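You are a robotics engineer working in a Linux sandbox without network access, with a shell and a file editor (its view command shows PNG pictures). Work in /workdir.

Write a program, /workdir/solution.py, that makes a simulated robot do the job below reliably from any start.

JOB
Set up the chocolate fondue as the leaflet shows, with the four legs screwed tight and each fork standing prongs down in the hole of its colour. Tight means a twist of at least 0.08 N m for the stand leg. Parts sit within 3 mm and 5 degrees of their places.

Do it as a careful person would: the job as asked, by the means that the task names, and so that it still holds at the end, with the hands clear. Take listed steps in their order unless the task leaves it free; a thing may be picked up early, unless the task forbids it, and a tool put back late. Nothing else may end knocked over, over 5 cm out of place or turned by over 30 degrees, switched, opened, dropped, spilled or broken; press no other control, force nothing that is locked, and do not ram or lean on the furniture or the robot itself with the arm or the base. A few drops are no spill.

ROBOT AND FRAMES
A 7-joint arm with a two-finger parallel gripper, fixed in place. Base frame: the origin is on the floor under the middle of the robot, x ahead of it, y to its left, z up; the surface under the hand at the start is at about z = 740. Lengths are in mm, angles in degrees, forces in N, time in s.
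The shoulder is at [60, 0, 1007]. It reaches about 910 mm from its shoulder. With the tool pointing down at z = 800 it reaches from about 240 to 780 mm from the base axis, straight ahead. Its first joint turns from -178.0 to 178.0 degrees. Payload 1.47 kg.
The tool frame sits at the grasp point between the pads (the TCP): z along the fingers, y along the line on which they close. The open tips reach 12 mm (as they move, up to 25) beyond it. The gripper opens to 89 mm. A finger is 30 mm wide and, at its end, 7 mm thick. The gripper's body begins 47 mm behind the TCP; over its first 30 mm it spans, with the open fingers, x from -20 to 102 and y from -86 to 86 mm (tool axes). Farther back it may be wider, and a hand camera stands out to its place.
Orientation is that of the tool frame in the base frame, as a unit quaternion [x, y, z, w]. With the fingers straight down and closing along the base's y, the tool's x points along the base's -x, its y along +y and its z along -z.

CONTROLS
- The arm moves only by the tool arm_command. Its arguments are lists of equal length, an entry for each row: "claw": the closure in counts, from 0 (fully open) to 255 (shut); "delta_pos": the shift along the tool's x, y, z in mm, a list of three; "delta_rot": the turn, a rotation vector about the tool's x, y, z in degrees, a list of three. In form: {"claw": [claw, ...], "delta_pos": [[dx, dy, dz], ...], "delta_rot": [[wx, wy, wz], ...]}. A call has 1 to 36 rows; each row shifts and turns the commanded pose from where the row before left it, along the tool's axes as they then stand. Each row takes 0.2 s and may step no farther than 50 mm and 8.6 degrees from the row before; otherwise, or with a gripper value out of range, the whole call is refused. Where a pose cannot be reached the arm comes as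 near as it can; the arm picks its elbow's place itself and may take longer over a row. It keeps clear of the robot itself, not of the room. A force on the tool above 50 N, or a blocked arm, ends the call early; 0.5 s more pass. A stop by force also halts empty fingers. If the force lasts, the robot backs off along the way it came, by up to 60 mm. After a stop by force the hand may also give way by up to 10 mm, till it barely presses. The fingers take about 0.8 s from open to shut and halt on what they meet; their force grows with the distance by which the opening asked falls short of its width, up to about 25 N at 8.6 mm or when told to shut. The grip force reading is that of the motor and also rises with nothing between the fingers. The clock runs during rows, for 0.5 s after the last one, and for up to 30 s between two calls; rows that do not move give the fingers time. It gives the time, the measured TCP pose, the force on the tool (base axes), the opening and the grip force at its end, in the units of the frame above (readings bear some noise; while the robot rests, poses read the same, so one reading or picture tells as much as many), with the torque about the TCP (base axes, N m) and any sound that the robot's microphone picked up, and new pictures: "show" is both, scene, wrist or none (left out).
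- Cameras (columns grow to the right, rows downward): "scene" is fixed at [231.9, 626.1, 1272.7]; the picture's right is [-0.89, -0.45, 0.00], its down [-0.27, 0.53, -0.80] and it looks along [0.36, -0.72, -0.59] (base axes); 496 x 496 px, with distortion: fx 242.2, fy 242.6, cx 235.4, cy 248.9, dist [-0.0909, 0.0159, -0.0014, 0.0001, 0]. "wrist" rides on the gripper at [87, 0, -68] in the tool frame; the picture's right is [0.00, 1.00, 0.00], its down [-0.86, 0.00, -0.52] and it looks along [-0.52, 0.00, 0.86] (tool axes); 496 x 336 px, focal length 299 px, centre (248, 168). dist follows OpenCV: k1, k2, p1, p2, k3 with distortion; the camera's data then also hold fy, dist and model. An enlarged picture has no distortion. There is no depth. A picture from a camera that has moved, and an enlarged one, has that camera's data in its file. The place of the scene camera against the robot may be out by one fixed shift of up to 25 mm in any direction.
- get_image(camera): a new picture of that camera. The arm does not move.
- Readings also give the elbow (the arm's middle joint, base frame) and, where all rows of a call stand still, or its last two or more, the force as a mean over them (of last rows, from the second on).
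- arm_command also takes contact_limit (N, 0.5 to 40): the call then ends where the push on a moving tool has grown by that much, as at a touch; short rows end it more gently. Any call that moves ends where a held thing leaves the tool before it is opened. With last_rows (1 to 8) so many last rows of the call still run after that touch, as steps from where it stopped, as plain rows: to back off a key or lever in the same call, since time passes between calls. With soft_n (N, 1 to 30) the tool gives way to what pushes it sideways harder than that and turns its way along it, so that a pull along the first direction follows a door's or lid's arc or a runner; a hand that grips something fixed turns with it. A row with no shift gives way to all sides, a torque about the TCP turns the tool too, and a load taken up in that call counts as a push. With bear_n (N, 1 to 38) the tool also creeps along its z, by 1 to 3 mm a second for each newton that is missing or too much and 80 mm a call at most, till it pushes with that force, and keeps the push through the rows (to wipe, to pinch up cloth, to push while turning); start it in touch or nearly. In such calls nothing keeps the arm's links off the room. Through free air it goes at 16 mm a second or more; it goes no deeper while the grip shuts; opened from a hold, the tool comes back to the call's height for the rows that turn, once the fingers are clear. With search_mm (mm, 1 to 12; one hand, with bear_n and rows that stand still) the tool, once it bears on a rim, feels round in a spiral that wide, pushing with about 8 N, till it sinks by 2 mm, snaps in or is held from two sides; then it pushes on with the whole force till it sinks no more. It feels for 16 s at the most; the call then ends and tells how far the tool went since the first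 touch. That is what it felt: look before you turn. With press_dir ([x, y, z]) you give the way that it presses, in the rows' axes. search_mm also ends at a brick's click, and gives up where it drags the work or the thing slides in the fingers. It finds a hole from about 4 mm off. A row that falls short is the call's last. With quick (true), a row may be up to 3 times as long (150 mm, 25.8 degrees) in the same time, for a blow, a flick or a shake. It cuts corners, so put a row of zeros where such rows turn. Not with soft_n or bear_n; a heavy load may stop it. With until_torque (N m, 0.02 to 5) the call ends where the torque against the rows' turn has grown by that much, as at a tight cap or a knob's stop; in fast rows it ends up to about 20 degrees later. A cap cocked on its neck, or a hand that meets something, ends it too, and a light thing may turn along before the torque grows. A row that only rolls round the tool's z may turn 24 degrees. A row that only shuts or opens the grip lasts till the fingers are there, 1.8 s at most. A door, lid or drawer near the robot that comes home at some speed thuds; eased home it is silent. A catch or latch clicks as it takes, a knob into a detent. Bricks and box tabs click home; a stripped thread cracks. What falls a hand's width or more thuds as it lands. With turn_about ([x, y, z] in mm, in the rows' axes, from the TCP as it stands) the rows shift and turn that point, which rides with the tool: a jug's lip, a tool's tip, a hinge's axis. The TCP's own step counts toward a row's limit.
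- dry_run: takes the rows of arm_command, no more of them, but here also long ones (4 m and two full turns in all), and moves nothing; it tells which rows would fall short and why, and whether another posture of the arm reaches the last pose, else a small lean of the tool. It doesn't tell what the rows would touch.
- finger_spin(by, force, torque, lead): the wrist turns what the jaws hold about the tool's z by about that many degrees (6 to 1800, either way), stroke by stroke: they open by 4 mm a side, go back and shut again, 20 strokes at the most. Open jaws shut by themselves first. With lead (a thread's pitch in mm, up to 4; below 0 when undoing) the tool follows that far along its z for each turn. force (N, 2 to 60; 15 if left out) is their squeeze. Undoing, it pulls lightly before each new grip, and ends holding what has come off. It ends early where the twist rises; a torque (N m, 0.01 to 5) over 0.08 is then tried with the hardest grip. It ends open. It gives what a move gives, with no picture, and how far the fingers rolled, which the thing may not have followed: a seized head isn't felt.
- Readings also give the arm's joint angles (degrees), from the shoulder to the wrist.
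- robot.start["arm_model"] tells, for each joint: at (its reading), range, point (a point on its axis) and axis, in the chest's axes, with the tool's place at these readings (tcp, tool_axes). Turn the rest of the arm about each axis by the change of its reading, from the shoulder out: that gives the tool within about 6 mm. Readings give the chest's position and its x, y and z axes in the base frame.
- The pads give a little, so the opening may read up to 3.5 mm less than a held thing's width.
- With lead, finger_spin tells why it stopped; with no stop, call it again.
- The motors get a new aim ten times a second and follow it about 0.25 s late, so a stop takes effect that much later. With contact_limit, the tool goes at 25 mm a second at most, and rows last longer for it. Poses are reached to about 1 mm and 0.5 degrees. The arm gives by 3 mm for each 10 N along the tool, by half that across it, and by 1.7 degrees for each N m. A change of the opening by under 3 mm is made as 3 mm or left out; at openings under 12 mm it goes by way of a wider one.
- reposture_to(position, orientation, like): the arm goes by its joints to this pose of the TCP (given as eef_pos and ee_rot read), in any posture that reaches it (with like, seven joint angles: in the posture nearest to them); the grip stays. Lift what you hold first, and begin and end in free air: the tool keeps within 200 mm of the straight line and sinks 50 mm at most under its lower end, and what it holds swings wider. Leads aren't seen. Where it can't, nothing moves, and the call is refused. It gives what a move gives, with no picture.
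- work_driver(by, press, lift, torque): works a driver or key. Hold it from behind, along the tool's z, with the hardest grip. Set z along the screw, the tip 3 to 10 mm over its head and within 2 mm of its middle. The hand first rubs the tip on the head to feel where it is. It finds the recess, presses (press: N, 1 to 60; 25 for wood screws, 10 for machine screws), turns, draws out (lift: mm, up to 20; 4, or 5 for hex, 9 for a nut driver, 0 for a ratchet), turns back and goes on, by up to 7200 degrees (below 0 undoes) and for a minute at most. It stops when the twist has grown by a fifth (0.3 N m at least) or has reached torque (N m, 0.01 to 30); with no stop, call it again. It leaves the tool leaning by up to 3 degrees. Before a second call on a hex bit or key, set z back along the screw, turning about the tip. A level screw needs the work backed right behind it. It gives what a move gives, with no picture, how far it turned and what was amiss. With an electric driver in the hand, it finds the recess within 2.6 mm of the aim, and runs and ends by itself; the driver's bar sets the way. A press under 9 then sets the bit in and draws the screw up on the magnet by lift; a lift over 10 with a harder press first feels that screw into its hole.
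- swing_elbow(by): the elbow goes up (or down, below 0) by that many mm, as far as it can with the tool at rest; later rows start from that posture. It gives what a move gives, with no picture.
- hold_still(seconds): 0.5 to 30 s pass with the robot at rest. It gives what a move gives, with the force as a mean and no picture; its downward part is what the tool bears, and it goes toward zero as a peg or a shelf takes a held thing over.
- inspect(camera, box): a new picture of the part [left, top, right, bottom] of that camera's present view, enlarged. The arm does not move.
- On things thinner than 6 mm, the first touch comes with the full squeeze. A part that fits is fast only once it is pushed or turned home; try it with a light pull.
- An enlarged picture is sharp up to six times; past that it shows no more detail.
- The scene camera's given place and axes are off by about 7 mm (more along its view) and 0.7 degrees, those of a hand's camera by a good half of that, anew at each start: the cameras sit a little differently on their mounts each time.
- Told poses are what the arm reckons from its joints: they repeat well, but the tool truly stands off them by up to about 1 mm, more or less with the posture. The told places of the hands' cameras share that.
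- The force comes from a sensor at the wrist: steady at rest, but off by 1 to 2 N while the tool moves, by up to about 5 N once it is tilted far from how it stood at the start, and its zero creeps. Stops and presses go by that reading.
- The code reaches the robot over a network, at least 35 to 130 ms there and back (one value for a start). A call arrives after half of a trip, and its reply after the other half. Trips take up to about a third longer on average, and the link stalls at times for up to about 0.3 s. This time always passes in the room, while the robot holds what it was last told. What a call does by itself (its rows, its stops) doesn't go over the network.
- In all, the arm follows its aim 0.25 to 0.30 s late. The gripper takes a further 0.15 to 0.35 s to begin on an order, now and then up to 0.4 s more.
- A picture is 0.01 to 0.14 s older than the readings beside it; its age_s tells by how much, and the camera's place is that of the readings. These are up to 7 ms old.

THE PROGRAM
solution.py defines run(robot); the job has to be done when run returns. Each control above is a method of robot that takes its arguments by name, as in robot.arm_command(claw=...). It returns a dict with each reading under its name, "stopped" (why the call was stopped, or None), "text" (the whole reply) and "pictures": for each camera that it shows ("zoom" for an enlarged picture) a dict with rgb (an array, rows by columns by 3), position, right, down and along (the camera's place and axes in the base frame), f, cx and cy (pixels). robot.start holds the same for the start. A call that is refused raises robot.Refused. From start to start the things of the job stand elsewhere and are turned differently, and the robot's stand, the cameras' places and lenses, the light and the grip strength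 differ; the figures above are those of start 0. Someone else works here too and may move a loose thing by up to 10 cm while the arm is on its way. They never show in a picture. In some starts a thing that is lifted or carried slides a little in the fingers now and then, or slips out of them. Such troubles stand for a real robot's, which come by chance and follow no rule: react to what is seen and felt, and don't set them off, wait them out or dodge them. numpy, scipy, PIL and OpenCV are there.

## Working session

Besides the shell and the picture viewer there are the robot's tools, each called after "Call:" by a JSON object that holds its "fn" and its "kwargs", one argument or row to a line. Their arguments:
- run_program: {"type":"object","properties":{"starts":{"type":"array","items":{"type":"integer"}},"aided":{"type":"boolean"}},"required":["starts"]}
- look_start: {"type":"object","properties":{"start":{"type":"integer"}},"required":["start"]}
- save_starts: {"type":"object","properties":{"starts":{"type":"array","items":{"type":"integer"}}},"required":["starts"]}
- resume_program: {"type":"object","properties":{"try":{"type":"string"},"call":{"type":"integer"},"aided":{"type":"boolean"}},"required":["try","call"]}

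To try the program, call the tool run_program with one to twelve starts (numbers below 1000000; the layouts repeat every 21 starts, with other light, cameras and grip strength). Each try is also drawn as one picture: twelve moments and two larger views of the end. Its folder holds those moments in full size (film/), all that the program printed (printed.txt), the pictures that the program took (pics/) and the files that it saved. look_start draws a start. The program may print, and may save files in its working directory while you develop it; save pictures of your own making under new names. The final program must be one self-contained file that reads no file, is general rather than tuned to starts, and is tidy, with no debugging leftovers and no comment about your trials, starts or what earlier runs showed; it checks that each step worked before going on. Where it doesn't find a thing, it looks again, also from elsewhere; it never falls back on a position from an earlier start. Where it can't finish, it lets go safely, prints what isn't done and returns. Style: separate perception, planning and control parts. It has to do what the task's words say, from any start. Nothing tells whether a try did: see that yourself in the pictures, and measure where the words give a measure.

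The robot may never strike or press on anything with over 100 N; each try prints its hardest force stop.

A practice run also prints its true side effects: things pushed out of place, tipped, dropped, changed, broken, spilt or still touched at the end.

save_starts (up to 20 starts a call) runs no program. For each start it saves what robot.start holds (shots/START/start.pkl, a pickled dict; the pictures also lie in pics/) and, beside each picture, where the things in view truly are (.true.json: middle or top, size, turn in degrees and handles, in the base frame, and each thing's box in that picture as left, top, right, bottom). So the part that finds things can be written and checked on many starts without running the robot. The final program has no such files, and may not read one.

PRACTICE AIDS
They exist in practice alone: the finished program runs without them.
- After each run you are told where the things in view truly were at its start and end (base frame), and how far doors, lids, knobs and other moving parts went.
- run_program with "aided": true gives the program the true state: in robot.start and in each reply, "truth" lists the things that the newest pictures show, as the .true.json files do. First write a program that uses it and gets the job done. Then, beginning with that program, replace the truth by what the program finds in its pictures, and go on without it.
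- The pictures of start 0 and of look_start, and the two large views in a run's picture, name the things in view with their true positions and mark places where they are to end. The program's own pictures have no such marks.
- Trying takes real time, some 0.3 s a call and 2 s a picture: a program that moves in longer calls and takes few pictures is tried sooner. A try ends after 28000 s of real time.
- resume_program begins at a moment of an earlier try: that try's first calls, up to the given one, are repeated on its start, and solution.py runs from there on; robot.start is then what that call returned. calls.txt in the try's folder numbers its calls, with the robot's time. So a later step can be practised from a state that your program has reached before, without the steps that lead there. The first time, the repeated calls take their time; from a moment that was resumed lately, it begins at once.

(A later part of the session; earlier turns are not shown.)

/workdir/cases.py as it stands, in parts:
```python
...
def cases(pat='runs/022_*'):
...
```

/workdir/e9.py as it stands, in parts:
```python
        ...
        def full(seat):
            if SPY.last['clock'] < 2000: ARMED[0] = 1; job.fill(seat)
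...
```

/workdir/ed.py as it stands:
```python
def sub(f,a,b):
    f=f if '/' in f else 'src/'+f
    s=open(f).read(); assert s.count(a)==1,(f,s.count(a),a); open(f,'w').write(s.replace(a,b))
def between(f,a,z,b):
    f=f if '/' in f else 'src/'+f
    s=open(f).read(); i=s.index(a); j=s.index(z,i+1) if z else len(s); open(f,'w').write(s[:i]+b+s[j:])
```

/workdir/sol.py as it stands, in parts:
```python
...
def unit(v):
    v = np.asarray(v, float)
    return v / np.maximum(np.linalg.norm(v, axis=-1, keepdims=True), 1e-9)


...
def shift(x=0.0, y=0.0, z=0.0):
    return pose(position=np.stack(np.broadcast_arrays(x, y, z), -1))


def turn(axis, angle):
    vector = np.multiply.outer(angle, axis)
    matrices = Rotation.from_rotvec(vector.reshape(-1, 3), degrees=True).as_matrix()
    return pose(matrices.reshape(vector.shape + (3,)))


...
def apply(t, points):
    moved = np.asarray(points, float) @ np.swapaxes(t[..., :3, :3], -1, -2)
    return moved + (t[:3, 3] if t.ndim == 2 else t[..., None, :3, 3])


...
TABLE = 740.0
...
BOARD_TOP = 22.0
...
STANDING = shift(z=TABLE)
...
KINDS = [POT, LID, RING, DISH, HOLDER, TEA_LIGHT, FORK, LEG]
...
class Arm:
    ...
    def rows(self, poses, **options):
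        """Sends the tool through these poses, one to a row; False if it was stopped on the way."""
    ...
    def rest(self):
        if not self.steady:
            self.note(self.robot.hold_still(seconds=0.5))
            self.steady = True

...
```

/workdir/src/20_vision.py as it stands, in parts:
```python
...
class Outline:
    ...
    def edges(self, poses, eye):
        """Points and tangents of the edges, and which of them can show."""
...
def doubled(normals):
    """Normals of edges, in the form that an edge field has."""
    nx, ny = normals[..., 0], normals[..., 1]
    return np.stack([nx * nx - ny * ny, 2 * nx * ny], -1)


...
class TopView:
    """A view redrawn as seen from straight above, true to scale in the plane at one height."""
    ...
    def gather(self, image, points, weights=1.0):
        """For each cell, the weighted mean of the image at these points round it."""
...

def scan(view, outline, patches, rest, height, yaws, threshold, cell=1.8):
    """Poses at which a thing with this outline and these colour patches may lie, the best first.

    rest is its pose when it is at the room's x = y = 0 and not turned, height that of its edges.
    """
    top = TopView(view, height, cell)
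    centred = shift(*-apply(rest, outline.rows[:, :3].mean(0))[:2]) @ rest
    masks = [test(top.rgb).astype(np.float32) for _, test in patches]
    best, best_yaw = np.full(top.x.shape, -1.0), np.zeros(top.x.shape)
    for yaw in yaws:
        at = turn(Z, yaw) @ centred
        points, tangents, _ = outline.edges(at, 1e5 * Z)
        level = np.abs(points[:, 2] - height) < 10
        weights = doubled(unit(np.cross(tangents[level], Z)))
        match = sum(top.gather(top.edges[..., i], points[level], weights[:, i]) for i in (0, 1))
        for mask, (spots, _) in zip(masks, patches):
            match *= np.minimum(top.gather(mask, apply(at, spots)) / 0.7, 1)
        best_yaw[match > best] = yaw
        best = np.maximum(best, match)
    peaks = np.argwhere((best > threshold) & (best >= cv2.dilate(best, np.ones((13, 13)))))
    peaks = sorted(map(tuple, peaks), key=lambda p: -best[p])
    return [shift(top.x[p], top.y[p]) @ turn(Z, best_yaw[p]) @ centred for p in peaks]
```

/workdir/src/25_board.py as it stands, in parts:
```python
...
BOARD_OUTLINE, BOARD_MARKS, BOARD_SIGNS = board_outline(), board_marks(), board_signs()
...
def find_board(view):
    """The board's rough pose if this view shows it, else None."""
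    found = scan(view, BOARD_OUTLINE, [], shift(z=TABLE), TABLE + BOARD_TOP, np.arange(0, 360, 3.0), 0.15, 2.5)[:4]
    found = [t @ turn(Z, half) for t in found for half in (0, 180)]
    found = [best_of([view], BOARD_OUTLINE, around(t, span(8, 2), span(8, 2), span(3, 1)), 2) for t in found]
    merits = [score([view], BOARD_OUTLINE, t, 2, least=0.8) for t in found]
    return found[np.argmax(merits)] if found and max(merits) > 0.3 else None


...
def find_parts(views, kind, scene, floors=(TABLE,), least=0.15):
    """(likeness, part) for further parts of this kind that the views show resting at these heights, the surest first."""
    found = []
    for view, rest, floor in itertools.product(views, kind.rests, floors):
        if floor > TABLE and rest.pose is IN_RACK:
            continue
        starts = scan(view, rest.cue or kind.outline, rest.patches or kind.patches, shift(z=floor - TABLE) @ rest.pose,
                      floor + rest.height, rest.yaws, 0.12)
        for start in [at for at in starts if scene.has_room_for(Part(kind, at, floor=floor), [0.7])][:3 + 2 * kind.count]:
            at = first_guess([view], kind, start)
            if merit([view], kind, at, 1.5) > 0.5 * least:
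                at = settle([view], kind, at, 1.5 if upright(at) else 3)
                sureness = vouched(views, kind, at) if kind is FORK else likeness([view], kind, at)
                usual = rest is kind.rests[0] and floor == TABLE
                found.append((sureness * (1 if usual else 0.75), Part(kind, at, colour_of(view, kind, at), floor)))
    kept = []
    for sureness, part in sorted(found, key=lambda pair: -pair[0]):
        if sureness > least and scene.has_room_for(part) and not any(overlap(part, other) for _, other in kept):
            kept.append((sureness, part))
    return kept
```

```bash
cd /workdir && cat src/50_hands.py src/60_job.py; cat dev.py e6.py e9.py cases.py
```

```text
# ======================================================================================
# Control: taking parts and putting them down
# ======================================================================================


class Hands:
    """Takes a part, carries it and puts it down."""

    TOUCH = 4.0         # the force, in N, that counts as a touch
    TIGHT = 0.16        # the twist, in N m, to which a leg is screwed
    LEAST_TURN = 900.0  # a leg that gets tight before it has turned so far is not on its thread

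    def __init__(self, arm, pilot, eyes):
        self.arm, self.pilot, self.eyes = arm, pilot, eyes
        self.part, self.grasp, self.origin = None, None, None

    @property
    def scene(self):
        return self.eyes.scene

    @property
    def held_at(self):
        return self.arm.tool @ inverse(self.grasp.hold)

    def note_hold(self, at):
        self.part.at, self.grasp = at, replace(self.grasp, hold=inverse(at) @ self.arm.tool)

    def approach(self, part, plan):
        """Goes to where the plan's grasp begins and measures the part; whether the plan still fits."""
        planned = part.at
        self.arm.grip(plan.grasp.opening)
        self.pilot.go(backed(plan.grasp.entry(part.at), APPROACH), self.scene.obstacles(), plan.posture)
        if not self.eyes.locate(part, 6):
            raise Missing(part)
        return np.linalg.norm(apply(part.at, part.kind.box) - apply(planned, part.kind.box), axis=1).max() < 5

    def take(self, part, grasp):
        """Closes the fingers on a part that has been approached, and measures how they hold it."""
        arm, tool = self.arm, grasp.entry(part.at)
        self.scene.failed_grasps.append(tool)
        arm.align(backed(tool, 40))
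        if arm.feel(tool, 3, self.TOUCH + 1):
            raise Trouble(f"the fingers met something on their way to the {part.kind.name}")
        arm.align(tool)
        arm.grip(0)
        self.part, self.grasp, self.origin = part, grasp, part.at
        self.check_grip()
        self.scene.failed_grasps.pop()
        view = self.eyes.close_up(part.kind, self.held_at, 12)
        gripped = shift(z=part.at[2, 3] - self.held_at[2, 3]) @ self.held_at if grasp.skew[1, 2] else part.at
        self.note_hold(as_gripped(view, part.kind, gripped))

    def holds(self):
        return self.part is not None and -4.5 < self.arm.opening - self.grasp.width < 3

    def check_grip(self):
        if not self.holds():
            raise Trouble(f"the {self.part.kind.name} is not in the grip")

    def gauge(self):
        """Looks whether the held part has slid in the fingers."""
        view = self.eyes.close_up(self.part.kind, self.held_at, 18)
        self.check_grip()
        self.note_hold(in_hand(view, self.part.kind, self.held_at))

    def bring(self, targets, rise, planned=None):
        """Carries the held part to `rise` above the planned target or else the best other, and returns that one."""
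        arm, planner = self.arm, Planner(self.scene, self.part)

        def choices():
            if planned is not None:
                yield planned
            options = sorted(planner.placings(self.grasp, arm.tool, targets, rise), key=lambda option: option[0])
            yield from (target for _, target in options[:20])

        for lifted in (False, True):
            if lifted:
                self.pilot.rise(planner.points, load_boxes(self.part.kind, self.grasp.hold))
            for target in choices():
                carried = planner.carry(self.grasp, arm.tool, arm.joints, target, rise)
                if carried:
                    arm.follow(carried[0])
                    self.check_grip()
                    return target
        raise Trouble(f"the {self.part.kind.name} can't be put down as it is held")

    def lower(self, target, free):
        """Lowers the held part, which is free down to this far above the target, till it bears; returns its height."""
        arm, tool = self.arm, target @ self.grasp.hold
        arm.align(shift(z=max(arm.tool[2, 3] - tool[2, 3], free)) @ tool)
        if not arm.feel(shift(z=free) @ tool, 2.0, self.TOUCH):
            arm.align(shift(z=free) @ tool)
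            arm.feel(shift(z=-9) @ tool, 1.0 if free < 30 else 2.0, self.TOUCH)
        self.check_grip()
        return self.held_at[2, 3] - target[2, 3]

    def open(self):
        self.arm.grip(self.grasp.width + RELEASE)
        self.part = self.grasp = None

    def let_go(self):
        self.open()
        self.arm.line(backed(self.arm.tool, APPROACH))

    def put_down(self, planned=None):
        """Puts the held part on the table: as planned, or else within easy reach or where it was."""
        part = self.part
        target = self.bring(easy_places(self.scene, part) + [self.origin], TABLE_RISE, planned)
        self.gauge()
        self.lower(target, 5)
        if distance(target, self.origin) < 1 and angle_between(target[:3, 2], self.origin[:3, 2]) < 1:
            part.at = self.origin
        else:
            part.at, part.floor = at_rest(part.kind, self.held_at), TABLE
        self.let_go()

    def set_down(self):
        """Lowers the held part straight down till it bears on something."""
        self.arm.feel(shift(z=TABLE - self.arm.tool[2, 3]) @ self.arm.tool, 3, self.TOUCH)

    def insert(self, seat, planned):
        """Lowers the held part into its seat, and returns the pose that it is to have there."""
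        scene, arm = self.scene, self.arm
        target = self.bring(seat.targets(scene), seat.rise, planned)
        turned = inverse(seat.place(scene)) @ target
        for along, yaw in seat.probes:
            self.gauge()
            if seat.kind is not FORK and not self.eyes.follow_board(self.part):
                raise Trouble("the board is not where it was")
            offset = along * unit(np.cross(arm.tool[:3, 1], Z))
            target = seat.place(scene) @ turned
            height = self.lower(shift(*offset) @ target @ turn(Z, yaw), seat.rise - 10)
            if height > seat.play - 0.5:
                arm.settle_in(5, 4)
                self.check_grip()
                height = self.held_at[2, 3] - target[2, 3]
            if -7 < height < seat.play:
                return shift(z=-seat.drop) @ target
            arm.line(shift(z=seat.rise - height) @ arm.tool)
        raise Trouble(f"the {seat.name} does not go in")

    def screw_down(self, place):
        """Screws the held leg, which stands on its stud, down till it is tight. A leg that binds is taken off again."""
        arm, rolled = self.arm, 0
        for angle in (360, 1800, 1800, 1800):
            arm.align(shift(*(place - arm.tool)[:2, 3]) @ frame(-Z, arm.tool[:3, 0], arm.tool[:3, 3]) if rolled else arm.tool)
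            rolled += arm.spin(angle, self.TIGHT)
            if arm.stopped and "nothing" in arm.stopped:
                raise Trouble("the leg left the fingers")
            if arm.stopped and rolled > self.LEAST_TURN:
                return
            if arm.stopped:
                break
        arm.spin(-1800, 2 * self.TIGHT)
        arm.grip(0)
        self.note_hold(shift(*(arm.tool - place)[:2, 3], THREAD_LENGTH) @ place)
        raise Trouble("the leg does not screw down")


# ======================================================================================
# The job
# ======================================================================================


class Job:
    """Fills the seats in the leaflet's order, and recovers from what goes wrong."""

    ATTEMPTS = 6
    NEEDS = {TEA_LIGHT: [HOLDER], RING: [LEG, TEA_LIGHT], POT: [RING], LID: [POT]}

    def __init__(self, robot):
        self.arm = Arm(robot)
        self.pilot = Pilot(self.arm)
        self.eyes = Eyes(robot, self.arm, self.pilot)
        self.hands = Hands(self.arm, self.pilot, self.eyes)
        self.left = {seat.name: "not begun" for seat in SEATS}

    @property
    def scene(self):
        return self.eyes.scene

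    def run(self):
        self.eyes.start()
        for kind, seats in itertools.groupby(SEATS, key=lambda seat: seat.kind):
            needed = [other.name for other in SEATS if other.kind in self.NEEDS.get(kind, [])]
            for seat in 2 * list(seats):
                if seat.name in self.left and not any(name in self.left for name in needed):
                    self.fill(seat)

    def fill(self, seat):
        for _ in range(self.ATTEMPTS):
            try:
                self.install(self.choose(seat), seat)
                del self.left[seat.name]
                return
            except Trouble as trouble:
                self.left[seat.name] = str(trouble)
                self.recover(trouble)

    def choose(self, seat):
        """The loose part that is to go into this seat."""
        for searched in (False, True):
            if searched:
                self.eyes.search(seat.kind)
            parts = self.scene.loose(seat.kind)
            if seat.kind is FORK:
                parts = [fork for fork in [fork_for(seat.hole, parts, self.scene.hole_colours)] if fork]
            if parts:
                return min(parts, key=lambda part: (part.floor == TABLE, not upright(part.at),
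                                                    np.linalg.norm(part.middle - SHOULDER)))
        for pot in self.scene.loose(POT):
            if not pot.moves:
                self.put_aside(pot)
        raise Trouble(f"no {seat.kind.name} was found")

    def install(self, part, seat):
        """Moves the part, by way of the table if need be, into its seat."""
        self.eyes.review(part)
        for _ in range(8):
            if part.kind is RING and not part.keyed:
                self.eyes.find_sockets(part)
            plan, ends = plan_move(self.scene, part, seat)
            if plan is None:
                self.put_aside(nearest_blocker(self.scene, part))
            elif self.hands.approach(part, plan):
                self.hands.take(part, plan.grasp)
                if ends:
                    return self.seat(part, seat, plan.target)
                self.put_down(part, plan.target)
        raise Trouble(f"the {part.kind.name} can't be taken so that it goes in")

    def put_aside(self, part):
        """Moves a part that is in the way of another."""
        plan = part and plan_aside(self.scene, part)
        if not plan:
            raise Trouble("there is no room to take it")
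        if self.hands.approach(part, plan):
            self.hands.take(part, plan.grasp)
            self.put_down(part, plan.target)

    def put_down(self, part, target=None):
        self.hands.put_down(target)
        part.moves += part.kind is not LEG or not upright(part.at)
        if not self.eyes.confirm(part):
            raise Missing(part)

    def seat(self, part, seat, target):
        """Puts the held part into its seat, lets go and checks that it sits there."""
        place = self.hands.insert(seat, target)
        if part.kind is LEG:
            self.hands.screw_down(place)
        part.at, part.placed = place, True
        self.hands.let_go()
        if not self.eyes.check_seat(part, place) and part.kind is not LEG:
            part.placed = False
            raise Trouble(f"the {seat.name} does not sit right")

    def recover(self, trouble):
        """Frees the hand, and looks for a part that went missing."""
        hands, scene = self.hands, self.scene
        lost = trouble.part if isinstance(trouble, Missing) else hands.part
        if hands.holds():
            with suppress(Trouble):
                return self.put_down(lost)
        if lost is not None:
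            near = hands.held_at[:3, 3] if hands.part else lost.middle
            scene.parts.remove(lost)
            with suppress(Trouble):
                self.clear_hand()
                self.eyes.search(lost.kind, near)

    def clear_hand(self):
        """Sets down what is still held, and goes up into free air."""
        if self.hands.holds():
            self.hands.set_down()
        if self.hands.part:
            self.hands.open()
        self.pilot.rise(self.eyes.obstacles())


def run(robot):
    job = Job(robot)
    try:
        job.run()
    except (Trouble, robot.Refused) as trouble:
        print(f"Gave up: {trouble}")
    with suppress(Trouble, robot.Refused):
        job.clear_hand()
    for name, reason in job.left.items():
        print(f"Not done: the {name} ({reason})")
import pickle, time, os, traceback
np.set_printoptions(precision=1, suppress=True, linewidth=200)
LOG = open('log.txt', 'a')
class Spy:
    def __init__(s, robot):
        s.r = robot; s.start = robot.start; s.Refused = robot.Refused; s.n = 0; s.last = robot.start; s.truth = {}
    def __getattr__(s, name):
        def call(**k):
            s.n += 1
            try: rep = getattr(s.r, name)(**k)
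            except s.Refused as e:
                log('REFUSED', name, str(e)[:200]); raise
            if 'eef_pos' in rep: s.last = rep
            if 'truth' in rep: s.truth = rep['truth']
            st = rep.get('stopped')
            if name not in ('arm_command', 'get_image', 'inspect', 'hold_still', 'reposture_to') or (st and 'by as much' not in st) or 'bear_n' in k or 'sound' in rep['text']:
                log('   >', name, {a: b for a, b in k.items() if a not in ('claw', 'delta_pos', 'delta_rot', 'press_dir', 'like', 'orientation', 'position')}, '|', brief(rep))
            return rep
        return call
def brief(rep):
    skip = ('wrist_force', 'joints allow', 'clock', 'eef_pos', 'ee_rot', 'joint angles', 'elbow', 'chest', 'grasp_force')
    return ' ; '.join(l for l in rep['text'].split('\n') if l and not l.startswith(skip))[:520]
SPY = None
def log(*a):
    print('%4d %6.1f' % (SPY.n + BASE[0], SPY.last['clock']), *a, file=LOG, flush=True)
def six(t): return np.r_[t[:3, 3], rotation_vector(t)]
NV = [0]
def keep(view, tag, items=()):
    NV[0] += 1; f = 'v%03d_%s' % (NV[0], tag); st = dict(view.__dict__); st['fields'] = {}
    st['rgb'] = view.rgb.astype(np.uint8); del st['tone']; st['clear'] = view.clear > .5
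    pickle.dump(dict(view=st, items=[(n, t) for n, t in items], truth=SPY.truth), open(f + '.pkl', 'wb'))
    return f[:4]
LASTV = [None]
def true_near(p, r=25):
    c = [t for t in SPY.truth if np.linalg.norm(np.array(t['centre'][:2]) - p[:2]) < r and 'board' not in t['name']] if SPY.truth else []
    return ' '.join('T[%s %s y%s t%s]' % (t['name'][-6:], np.array(t['centre']) - p, t.get('yaw'), t.get('tilt')) for t in c)
KN = {k.name: k for k in KINDS}
BASE = [0]
def save_state(job, name):
    eyes = job.eyes; arm = eyes.arm; arm.rows([arm.tool], show='wrist'); S = eyes.scene
    pickle.dump(dict(mount=eyes.mount, claw=arm.claw, left=job.left, scene={**S.__dict__, 'parts': [{**p.__dict__, 'kind': p.kind.name} for p in S.parts]}), open('s%d.state' % (SPY.n + BASE[0]), 'wb'))
    log('STATE', name)
def load_state(job, run, call):
    eyes = job.eyes; d = pickle.load(open('/workdir/runs/%s/s%d.state' % (run, call), 'rb')); S = Scene.__new__(Scene); S.__dict__.update(d['scene']); parts = []
    for q in S.parts:
        p = Part.__new__(Part); p.__dict__.update(q); p.kind = KN[q['kind']]; parts.append(p)
    S.parts = parts; S.failed_grasps = []; eyes.scene = S; eyes.mount = d['mount']; eyes.lens.mount(d['mount']); eyes.arm.claw = d['claw']; BASE[0] = call; job.left = d['left']
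def desc(pl):
    if pl is None: return 'NONE'
    g = pl.grasp; z = g.hold[:3, 2]; t = pl.target @ g.hold
    return 'c%d w%d h%d ln%d sk%d cam%+d tilt%d' % (pl.cost, g.width, apply(g.hold, 25 * Z)[2], round(-np.degrees(np.arcsin(np.clip(z[2], -1, 1)))), rotation_vector(g.skew)[0], np.sign(g.hold[2, 0]), angle_between(t[:3, 2], -Z))
def hook(cls, name, after=None, before=None):
    f = getattr(cls, name) if cls else globals()[name]
    def g(*a, **k):
        if before: before(*a, **k)
        r = f(*a, **k)
        if after: after(r, *a, **k)
        return r
    if cls: setattr(cls, name, g)
    else: globals()[name] = g
def yawd(a, b): i = 2 - 2 * upright(b); return wrap(heading(a[:3, i]) - heading(b[:3, i]))
hook(Eyes, 'take', lambda r, s, p: LASTV.__setitem__(0, r))
def _m(r, s, part, limit, least=-1):
    at = part.at if r is None else r; v = LASTV[0]
    log('measure', part.kind.name, 'NO' if r is None else 'ok', '%.2f L%.2f' % (score([v], part.kind.outline_at(at), at, .6), likeness([v], part.kind, at)), 'B' * (part.floor > TABLE), apply(at, part.kind.middle), 'moved', (at - part.at)[:3, 3], '%.1f' % yawd(at, part.at), keep(v, 'loc', [(part.kind.name, at)]))
hook(Eyes, 'measure', _m)
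hook(Eyes, 'view_from_above', lambda r, s, *a: log('above', r.eye, keep(r, 'above', [(p.kind.name, p.at) for p in s.scene.parts])) if s.scene else None)
hook(Eyes, 'start', lambda r, s: log('board', six(s.scene.board), 'mount', six(s.mount), [(k.name, s.scene.lacks(k)) for k in KINDS if s.scene.lacks(k)]))
hook(Eyes, 'search', lambda r, s, kind, near=None: log('SEARCHED', kind.name, near, 'lacks', s.scene.lacks(kind)))
hook(Arm, 'reposture', lambda r, s, t, like: log('reposture', r, t[:3, 3], (s.joints - like).round()))
hook(None, 'plan_move', lambda r, sc, part, seat: log('plan', part.kind.name, desc(r[0]), 'END' if r[1] else 'table', r[0] and r[0].posture.round(), 'cpu %d' % time.process_time()))
def _rel(v, a, b): return '%s %s' % (v.tool[:3, :3].T @ (apply(a, apply(inverse(b) @ v.tool, 15 * Z)) - apply(v.tool, 15 * Z)), v.tool[:3, :3].T @ rotation_vector(a @ inverse(b)))
hook(None, 'as_gripped', lambda r, v, k, at: log('gripped w%.1f' % v.opening, _rel(v, r, at), '%.2f' % score([v], k.outline_at(r), r, .8, least=.3), keep(v, 'grip', [(k.name, r)])))
hook(None, 'in_hand', lambda r, v, k, at: log('in_hand w%.1f' % v.opening, _rel(v, r, at), '%.2f %.2f' % (score([v], k.outline_at(r), at, .8, least=.3), score([v], k.outline_at(r), r, .8, least=.3)), keep(v, 'held', [(k.name, at), (k.name, r)]), true_near(apply(r, k.middle))))
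hook(None, 'track_board', lambda r, v, b: log('track', 'LOST' if r is None else '%s %.2f s%.2f n%d' % ((r - b)[:2, 3], yawd(r, b), score([v], BOARD_SIGNS, r, 1.0, least=0), BOARD_SIGNS.in_picture(r, v)[3].sum()), keep(v, 'board', [('board', b if r is None else r)])))
hook(None, 'socket_matches', lambda r, v, at: log('ring_turn %.1f %.2f' % (wrap(heading(at[:3, 0]) + best_turn(r)[0], 90), best_turn(r)[1]), keep(v, 'ring', [('ring', at)]), true_near(at[:3, 3])))
hook(None, 'on_seat', lambda r, vs, k, at: log('on_seat', k.name, (r[0] - at)[:3, 3], rotation_vector(r[0] @ inverse(at)), '%.2f' % r[1], [keep(v, 'seat', [(k.name, r[0])]) for v in vs], true_near(apply(at, k.middle), 8)))
hook(None, 'under_lid', lambda r, v, at: log('under_lid', (r - at)[:2, 3], '%.2f' % score([v], POT_MOUTH, r, .8, least=.1), POT_MOUTH.in_picture(r, v)[3].sum()))
hook(Hands, 'lower', lambda r, s, *a: log('lowered %.1f' % r, 'touch' if s.arm.stopped else 'FREE', s.arm.joints.round()))
_z = [0]
def _b(s, *a): _z[0] = s.tool
hook(Arm, 'settle_in', lambda r, s, *a: log('settled', (s.tool - _z[0])[:3, 3]), _b)
hook(Arm, 'spin', lambda r, s, *a: log('spun', (s.tool - _z[0])[:3, 3], s.joints.round()), _b)
def _tr(job, t):
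    log('TROUBLE', t, '|', [f.name for f in traceback.extract_tb(t.__traceback__) if f.name != 'g'], job.arm.tool[:3, 3], 'w%.1f' % job.arm.opening)
    if not isinstance(t, Missing): keep(job.eyes.view(), 'trouble', [(p.kind.name, p.at) for p in job.scene.parts]); SPY.get_image(camera='scene')
hook(Job, 'recover', before=_tr)
hook(Job, 'fill', before=lambda j, seat: save_state(j, '==== ' + seat.name))
def setup(robot):
    global SPY
    SPY = Spy(robot); return Job(SPY)
def number(): return int(os.getcwd().split('start')[-1].split('_')[0])
def guarded(job, f):
    try: f()
    except Exception: log('CRASH', traceback.format_exc()[-900:])
    log('END', {k: v for k, v in job.left.items() if v != 'not begun'}, len(job.left), 'cpu %d' % time.process_time())
_run = run
def run(robot):
    global SPY
    SPY = Spy(robot); Job.ATTEMPTS = 4
    hook(Job, 'run', lambda r, j: log('END', {k: v for k, v in j.left.items() if v != 'not begun'}, len(j.left), 'cpu %d' % time.process_time()))
    try: _run(SPY)
    except Exception: log('CRASH', traceback.format_exc()[-900:])
# forced drops: statistics and views of where things come to rest
RNG = np.random.default_rng(number())
ARMED = [0]
_follow = Arm.follow
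def tname(kind): return {'pot': 'fondue pot', 'lid': 'fondue pot lid', 'ring': 'pot ring', 'dish': 'dipping dish', 'fork': 'fondue fork'}.get(kind.name, kind.name)
def follow(self, poses):
    job = JOB[0]; h = job.hands
    if ARMED[0] and h.part is not None and any(f.name == 'bring' for f in traceback.extract_stack()) and len(poses) > 8 and (h.part.kind is not LEG or RNG.random() < .6):
        ARMED[0] -= 1
        k = len(poses) - 1 if RNG.random() < .12 else int(RNG.integers(3, min(len(poses) - 2, 20)))
        first = max(k - 30, 0)
        if first: _follow(self, poses[:first])
        part = poses[first:k + 3]; part = part + [part[-1]] * 2; moves = [inverse(a) @ b for a, b in zip([self.tool] + part, part)]
        before = [t['centre'] for t in SPY.truth]; held = h.held_at
        self.note(SPY.arm_command(claw=[255 if i + first < k - 1 else claw_for(h.grasp.width + 8) for i in range(len(part))], delta_pos=[m[:3, 3].tolist() for m in moves], delta_rot=[rotation_vector(m).tolist() for m in moves]))
        SPY.hold_still(seconds=1.5); self.claw = 0; self.grip(0); SPY.get_image(camera='scene')
        at = poses[k] @ inverse(h.grasp.hold); mid = apply(at, h.part.kind.middle)
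        T = [t for t in SPY.truth if t['name'] == tname(h.part.kind)]
        T = sorted(T, key=lambda t: -min(np.linalg.norm(np.subtract(t['centre'], b)) for b in before))[:1]
        log('DROP', h.part.kind.name, 'row %d/%d' % (k, len(poses)), 'from', mid, 'low %d' % (apply(at, h.part.kind.surface)[:, 2].min() - TABLE), 'tilt0 %d' % angle_between(at[:3, 2], Z), *[(np.array(t['centre']) - [mid[0], mid[1], TABLE], 'tilt', t['tilt'], t['foot_top_z']) for t in T], 'w%.1f' % self.opening)
        DROPPED[:] = [h.part.kind, T[0] if T else None, mid]
        raise Trouble('forced drop')
    _follow(self, poses)
Arm.follow = follow
DROPPED = []; JOB = []
_search = Eyes.search
def search(self, kind, near=None):
    info = DROPPED[:]; DROPPED[:] = []; before = list(self.scene.parts)
    save_state(JOB[0], 'search')
    _search(self, kind, near)
    if not info: return
    new = [p for p in self.scene.parts if p not in before and p.kind is kind]; t = info[1]
    p = np.array(t['centre']) if t else new[0].middle if new else np.r_[info[2][:2], TABLE]
    log('FOUND', kind.name, [(q.middle - p, 'B' * (q.floor > TABLE)) for q in new])
    if t and new and np.linalg.norm(new[0].middle - p) < 3 and t['tilt'] in (0, 1, 88, 89, 90) and RNG.random() < .6: return
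    self.arm.grip(FULL_OPENING)
    for off, slant in ((0, 0), (90, 22), (-90, 22), (0, 22)):
        tool = looking_at(p, 370, bearing_of(p) + off, slant, -off)
        if easiest_posture(tool) is None: continue
        with suppress(Trouble):
            self.go(tool); keep(self.view(), 'swide'); r = max(np.ptp(kind.box, axis=0)) / 2
            log('STRAYVIEW', keep(self.zoom(p + 0 * np.eye(3), r * .8 + 12), 'szoom'))
Eyes.search = search
def run(robot):
    job = setup(robot); JOB.append(job); Job.ATTEMPTS = 3
    def go():
        job.eyes.start(); by = lambda *ks: [s for k in ks for s in SEATS if s.kind is k]
        def dry(seat, times):
            for _ in range(times):
                if SPY.last['clock'] > 2000: return
                ARMED[0] = 1
                try: job.install(job.choose(seat), seat)
                except Trouble as t: job.recover(t)
        def full(seat):
            if SPY.last['clock'] < 2000: ARMED[0] = 1; job.fill(seat)
        def noscrew(h, place): h.arm.spin(200, h.TIGHT)
        mode = number() % 3
        if mode == 0:
            for s in by(HOLDER, TEA_LIGHT): dry(s, 2); full(s)
            for s in by(DISH): dry(s, 1); full(s)
            for s in by(RING, LID, POT): dry(s, 2)
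        elif mode == 1:
            for s in by(FORK): dry(s, 1); full(s)
        else:
            Hands.screw_down = noscrew
            for s in by(LID, RING, POT): dry(s, 2)
            for s in by(LEG): dry(s, 2); full(s)
    guarded(job, go)
from t23 import *
import re
TN={'pot': 'fondue pot', 'lid': 'fondue pot lid', 'ring': 'pot ring', 'dish': 'dipping dish', 'fork': 'fondue fork'}
def cases(pat='runs/022_*'):
    out=[]
    for d in sorted(glob.glob(pat)):
        cur=None; st=None
        for l in open(d+'/log.txt'):
            w=l.split()
            if len(w)<3: continue
            if w[2]=='DROP':
                cur=dict(d=d,call=int(w[0]),kind=KN[l.split('DROP ')[1].split(' row')[0]],zoom=[],wide=[],above=[],state=None,found=None); out.append(cur)
                m=re.search(r"from \[([^\]]*)\].*array\(\[([^\]]*)\]\), 'tilt', (\d+)",l); f=np.array(re.search(r"from \[([^\]]*)\]",l).group(1).split(),float); cur['from']=f
                cur['true']=None if not m else np.array(m.group(2).split(','),float)+[f[0],f[1],TABLE]; cur['tilt']=int(m.group(3)) if m else None
            elif cur is None: continue
            elif w[2]=='STATE' and w[3]=='search' and cur['state'] is None: cur['state']='%s/s%s.state'%(d,w[0])
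            elif w[2]=='above' and cur['found'] is None: cur['above'].append('%s/%s_above.pkl'%(d,w[-1]))
            elif w[2]=='FOUND': cur['found']=l
            elif w[2]=='STRAYVIEW': n=int(w[3][1:]); cur['zoom'].append('%s/v%03d_szoom.pkl'%(d,n)); cur['wide'].append('%s/v%03d_swide.pkl'%(d,n-1))
    for c in out: c['id']='%s:%d'%(c['d'][-3:],c['call'])
    return [c for c in out if c['zoom']]
if __name__=='__main__':
    C=[c for c in cases() if c['kind'].name in sys.argv[1].split(',') and (c['tilt'] is None or c['tilt'] not in (0,90) or c['kind'] is DISH and c['tilt']==90 or len(sys.argv)>2)]; ims=[]
    for c in C:
        im=cv2.resize(draw(kv(c['zoom'][0]),[]),None,fx=.6,fy=.6,interpolation=cv2.INTER_AREA); cv2.putText(im,'%s t%s'%(c['id'],c['tilt']),(2,12),0,.45,(0,255,255)); ims.append(im)
    tile(ims,5); print(len(ims))
```

```bash
cd /workdir && cat off.py t23.py ed.py build.py dr.sh lg.sh tr.sh sv.py; python3 - <<'E'
from cases import *
C=cases()
from collections import Counter
print(len(C), Counter(c['kind'].name for c in C))
for k in KINDS: print(k.name, [(c['tilt'], None if c['true'] is None else int(c['true'][2]-740), None if c['true'] is None else int(np.linalg.norm((c['true']-c['from'])[:2]))) for c in C if c['kind'] is k])
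E
```

```text
import pickle,glob,time,os
from sol import *
np.set_printoptions(precision=2,suppress=True,linewidth=170)
DS=[f'runs/008_start{i}' for i in range(10)]+[f'runs/009_start{i}' for i in range(10,20)]
def loadv(f,mount=None):
    p=pickle.load(open(f,'rb')); return View(p,mount,pose(p['tool'][1],p['tool'][0]),p['width'])
def truth(d): return pickle.load(open(d+'/truth.pkl','rb'))
def draw(view,items,gamma=0.7,sc=1):
    im=(255*(view.rgb/255)**gamma).astype(np.uint8)[:,:,::-1].copy()
    im[view.clear<.5]=(im[view.clear<.5]*[1,0.8,0.8]+[25,0,0]).clip(0,255)
    if sc!=1: im=cv2.resize(im,None,fx=sc,fy=sc,interpolation=cv2.INTER_CUBIC)
    for o,t in items:
        uv,n,s,seen=o.in_picture(t,view)
        for p in uv[seen]: cv2.circle(im,tuple(int(round(((x+.5)*sc-.5)*8)) for x in p),7,(0,255,0),-1,shift=3)
    return im
def tile(ims,cols,f='v/a.png'):
    h=max(i.shape[0] for i in ims);w=max(i.shape[1] for i in ims)
    M=np.zeros((-(-len(ims)//cols)*h,cols*w,3),np.uint8)
    for k,i in enumerate(ims): M[k//cols*h:k//cols*h+i.shape[0],k%cols*w:k%cols*w+i.shape[1]]=i
    cv2.imwrite(f,M)
def rims(V,c,rr,zz,n=6,thr=0.35):
    out=[]
    H=np.zeros((len(rr),len(zz)))
    for i,r in enumerate(rr):
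        o=Outline().rim(0,r,48); P=c@shift(z=zz); tot=0;cnt=0
        for v in V:
            uv,nr,sc,seen=o.in_picture(P,v)
            g=np.sqrt(np.mean((sample(v.tone,uv+nr)-sample(v.tone,uv-nr))**2,-1)); tot=tot+(np.sqrt(g)*seen).sum(-1); cnt=cnt+seen.sum(-1)
        H[i]=tot/np.maximum(cnt,1)
    pk=np.argwhere((H>=cv2.dilate(H,np.ones((7,7)))))
    pk=sorted(map(tuple,pk),key=lambda p:-H[p])[:n]
    return [(round(float(rr[i]),2),round(float(zz[j]),2),round(float(H[i,j]),2)) for i,j in pk]
KN={k.name:k for k in KINDS}
def kv(f):
    p=pickle.load(open(f,'rb')); v=View.__new__(View); v.__dict__.update(p['view']); v.rgb=v.rgb.astype(np.float32); v.tone=np.log(v.rgb+10); v.clear=v.clear.astype(np.float32); v.items=p['items']; v.truth=p['truth']; return v
def outline_of(n,t): return BOARD_MARKS if n=='board' else KN[n].outline_at(t)
from off import *
import sys
def load_scene(f):
    d=pickle.load(open(f,'rb')); S=Scene.__new__(Scene); S.__dict__.update(d['scene']); parts=[]
    for q in S.parts:
        p=Part.__new__(Part); p.__dict__.update(q); p.kind=KN[q['kind']]; parts.append(p)
    S.parts=parts; S.failed_grasps=[]; return S
if __name__=='__main__':
  for f in sys.argv[1:]:
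    S=load_scene(f)
    for p in S.parts:
        if p.kind in (FORK,LEG): print(p.kind.name,p.middle,'%.0f'%heading(p.at[:3,2]),p.colour,p.placed)
def sub(f,a,b):
    f=f if '/' in f else 'src/'+f
    s=open(f).read(); assert s.count(a)==1,(f,s.count(a),a); open(f,'w').write(s.replace(a,b))
def between(f,a,z,b):
    f=f if '/' in f else 'src/'+f
    s=open(f).read(); i=s.index(a); j=s.index(z,i+1) if z else len(s); open(f,'w').write(s[:i]+b+s[j:])
import glob,sys
s=''.join(open(f).read() for f in sorted(glob.glob('/workdir/src/*.py'))).rstrip('\n')+'\n'
open('/workdir/sol.py','w').write(s)
if len(sys.argv)>1:
    for a in sys.argv[1:]:
        if a!='final': s+='\n\n'+open(f'/workdir/{a}.py').read()
    open('/workdir/solution.py','w').write(s)
#!/bin/bash
for d in "$@"; do echo "== $d"; grep "DROP\|FOUND\|TROUBLE\|CRASH" runs/$d/log.txt | grep -v "TROUBLE forced" | sed "s/  */ /g; s/\[ /[/g; s/'//g; s/array//g; s/| \[.*//; s/\. / /g; s/\.\]/]/g; s/tea light holder/holder/" | awk '{t=$3; $2=""; if(t=="DROP"){sub(/ row [0-9\/]* from \[[^]]*\]/,""); sub(/ w[0-9.]*$/,""); printf "\n%s",$0} else {$1=""; printf " |%s",$0}}' | sed 's/  */ /g; s/DROP //; s/FOUND [a-z ]*/F/g; s/TROUBLE//g; s/, )/)/g' | cut -c1-${W:-230}; echo; done
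#!/bin/bash
for d in "$@"; do echo "== $d"; sed -n '/board \[/,$p' runs/$d/log.txt | grep -v "${X:-reposture True\|above\|measure.* ok}" | sed 's/  */ /g; s/\[ /[/g' | cut -c1-${W:-260}; done
#!/bin/bash
for d in "$@"; do echo "== $d"; grep -A${A:-0} --no-group-separator "TROUBLE\|CRASH\|END {\|REFUSED\|board \[\|Error" runs/$d/log.txt | sed "s/  */ /g; s/\[ /[/g; s/'//g; s/fill, //; s/install, //" | cut -c1-${W:-170}; done
from off import *
import sys
cols,sc=int(sys.argv[1]),float(sys.argv[2]); ims=[]
for f in sys.argv[3:]:
    v=kv(f); im=draw(v,[] if os.environ.get('RAW') else [(outline_of(n,t),t) for n,t in v.items],sc=sc); cv2.putText(im,os.path.basename(f)[1:-4],(2,12),0,.45,(0,255,255)); ims.append(im)
tile(ims,cols)
83 Counter({'dish': 19, 'leg': 18, 'fork': 16, 'pot': 8, 'ring': 7, 'tea light holder': 6, 'tea light': 5, 'lid': 4})
pot [(26, 34, 256), (0, 31, 61), (0, 31, 67), (23, 34, 109), (19, 32, 48), (23, 51, 43), (57, 58, 30), (26, 58, 183)]
lid [(9, 44, 44), (9, 44, 40), (6, 41, 38), (24, 37, 24)]
ring [(11, 19, 23), (1, 29, 1), (0, 7, 9), (0, 29, 41), (29, 31, 38), (6, 24, 37), (0, 37, 7)]
dish [(0, 38, 32), (0, 32, 0), (9, 36, 2), (0, 32, 185), (0, 32, 5), (0, 32, 2), (0, 38, 36), (90, 28, 83), (0, 32, 2), (38, 28, 62), (73, 46, 31), (0, 16, 12), (0, 32, 3), (6, 35, 3), (25, 47, 20), (0, 16, 99), (38, 29, 58), (34, 27, 33), (0, 16, 21)]
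tea light holder [(0, 8, 25), (0, 8, 33), (0, 8, 23), (13, 30, 9), (0, 24, 1), (0, 30, 34)]
tea light [(24, 37, 34), (0, 9, 14), (0, 31, 37), (0, 9, 6), (0, 9, 23)]
fork [(3, 109, 4), (107, 37, 9), (98, 26, 2), (90, 6, 189), (90, 6, 21), (90, 24, 82), (100, 28, 4), (108, 39, 23), (90, 6, 27), (90, 24, 10), (99, 27, 11), (90, 24, 1), (90, 24, 29), (108, 39, 18), (89, 28, 10), (87, 25, 65)]
leg [(None, None, None), (None, None, None), (None, None, None), (None, None, None), (None, None, None), (None, None, None), (None, None, None), (None, None, None), (None, None, None), (None, None, None), (None, None, None), (None, None, None), (None, None, None), (None, None, None), (None, None, None), (None, None, None), (None, None, None), (None, None, None)]
```

```bash
cd /workdir && cp -r src src_bak6 && python3 - <<'E'
from ed import *
between('20_vision.py','def scan(view','', '''def scan(view, outline, patches, poses, height, threshold, cell=1.8, depth=10.0):
    """Poses at which a thing with this outline and these colour patches may lie, the best first.

    They are those that are given, shifted on the level. Only edges within depth of this height count.
    """
    top = TopView(view, height, cell)
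    centred = [shift(*-apply(at, outline.rows[:, :3].mean(0))[:2]) @ at for at in poses]
    masks = [test(top.rgb).astype(np.float32) for _, test in patches]
    best, which = np.full(top.x.shape, -1.0), np.zeros(top.x.shape, int)
    for index, at in enumerate(centred):
        points, tangents, shows = outline.edges(at, 1e5 * Z)
        level = np.abs(points[:, 2] - height) < depth
        weights = doubled(unit(np.cross(tangents[level], Z)))
        match = sum(top.gather(top.edges[..., i], points[level], weights[:, i]) for i in (0, 1))
        for mask, (spots, _) in zip(masks, patches):
            match *= np.minimum(top.gather(mask, apply(at, spots)) / 0.7, 1)
        which[match > best] = index
        best = np.maximum(best, match)
    peaks = np.argwhere((best > threshold) & (best >= cv2.dilate(best, np.ones((13, 13)))))
    peaks = sorted(map(tuple, peaks), key=lambda p: -best[p])
    return [shift(top.x[p], top.y[p]) @ centred[which[p]] for p in peaks]
''')
sub('20_vision.py','points, tangents, shows = outline.edges(at, 1e5 * Z)','points, tangents, _ = outline.edges(at, 1e5 * Z)')
sub('25_board.py','scan(view, BOARD_OUTLINE, [], shift(z=TABLE), TABLE + BOARD_TOP, np.arange(0, 360, 3.0), 0.15, 2.5)[:4]','scan(view, BOARD_OUTLINE, [], turn(Z, np.arange(0, 360, 3.0)) @ STANDING, TABLE + BOARD_TOP, 0.15, 2.5)[:4]')
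sub('25_board.py','''        starts = scan(view, rest.cue or kind.outline, rest.patches or kind.patches, shift(z=floor - TABLE) @ rest.pose,
                      floor + rest.height, rest.yaws, 0.12)
''','''        poses = turn(Z, np.asarray(rest.yaws, float)) @ shift(z=floor - TABLE) @ rest.pose
        starts = scan(view, rest.cue or kind.outline, rest.patches or kind.patches, poses, floor + rest.height, 0.12)
''')
E
python3 build.py; python3 cases.py "dish,tea light,tea light holder,fork" 
```

```text
19
```

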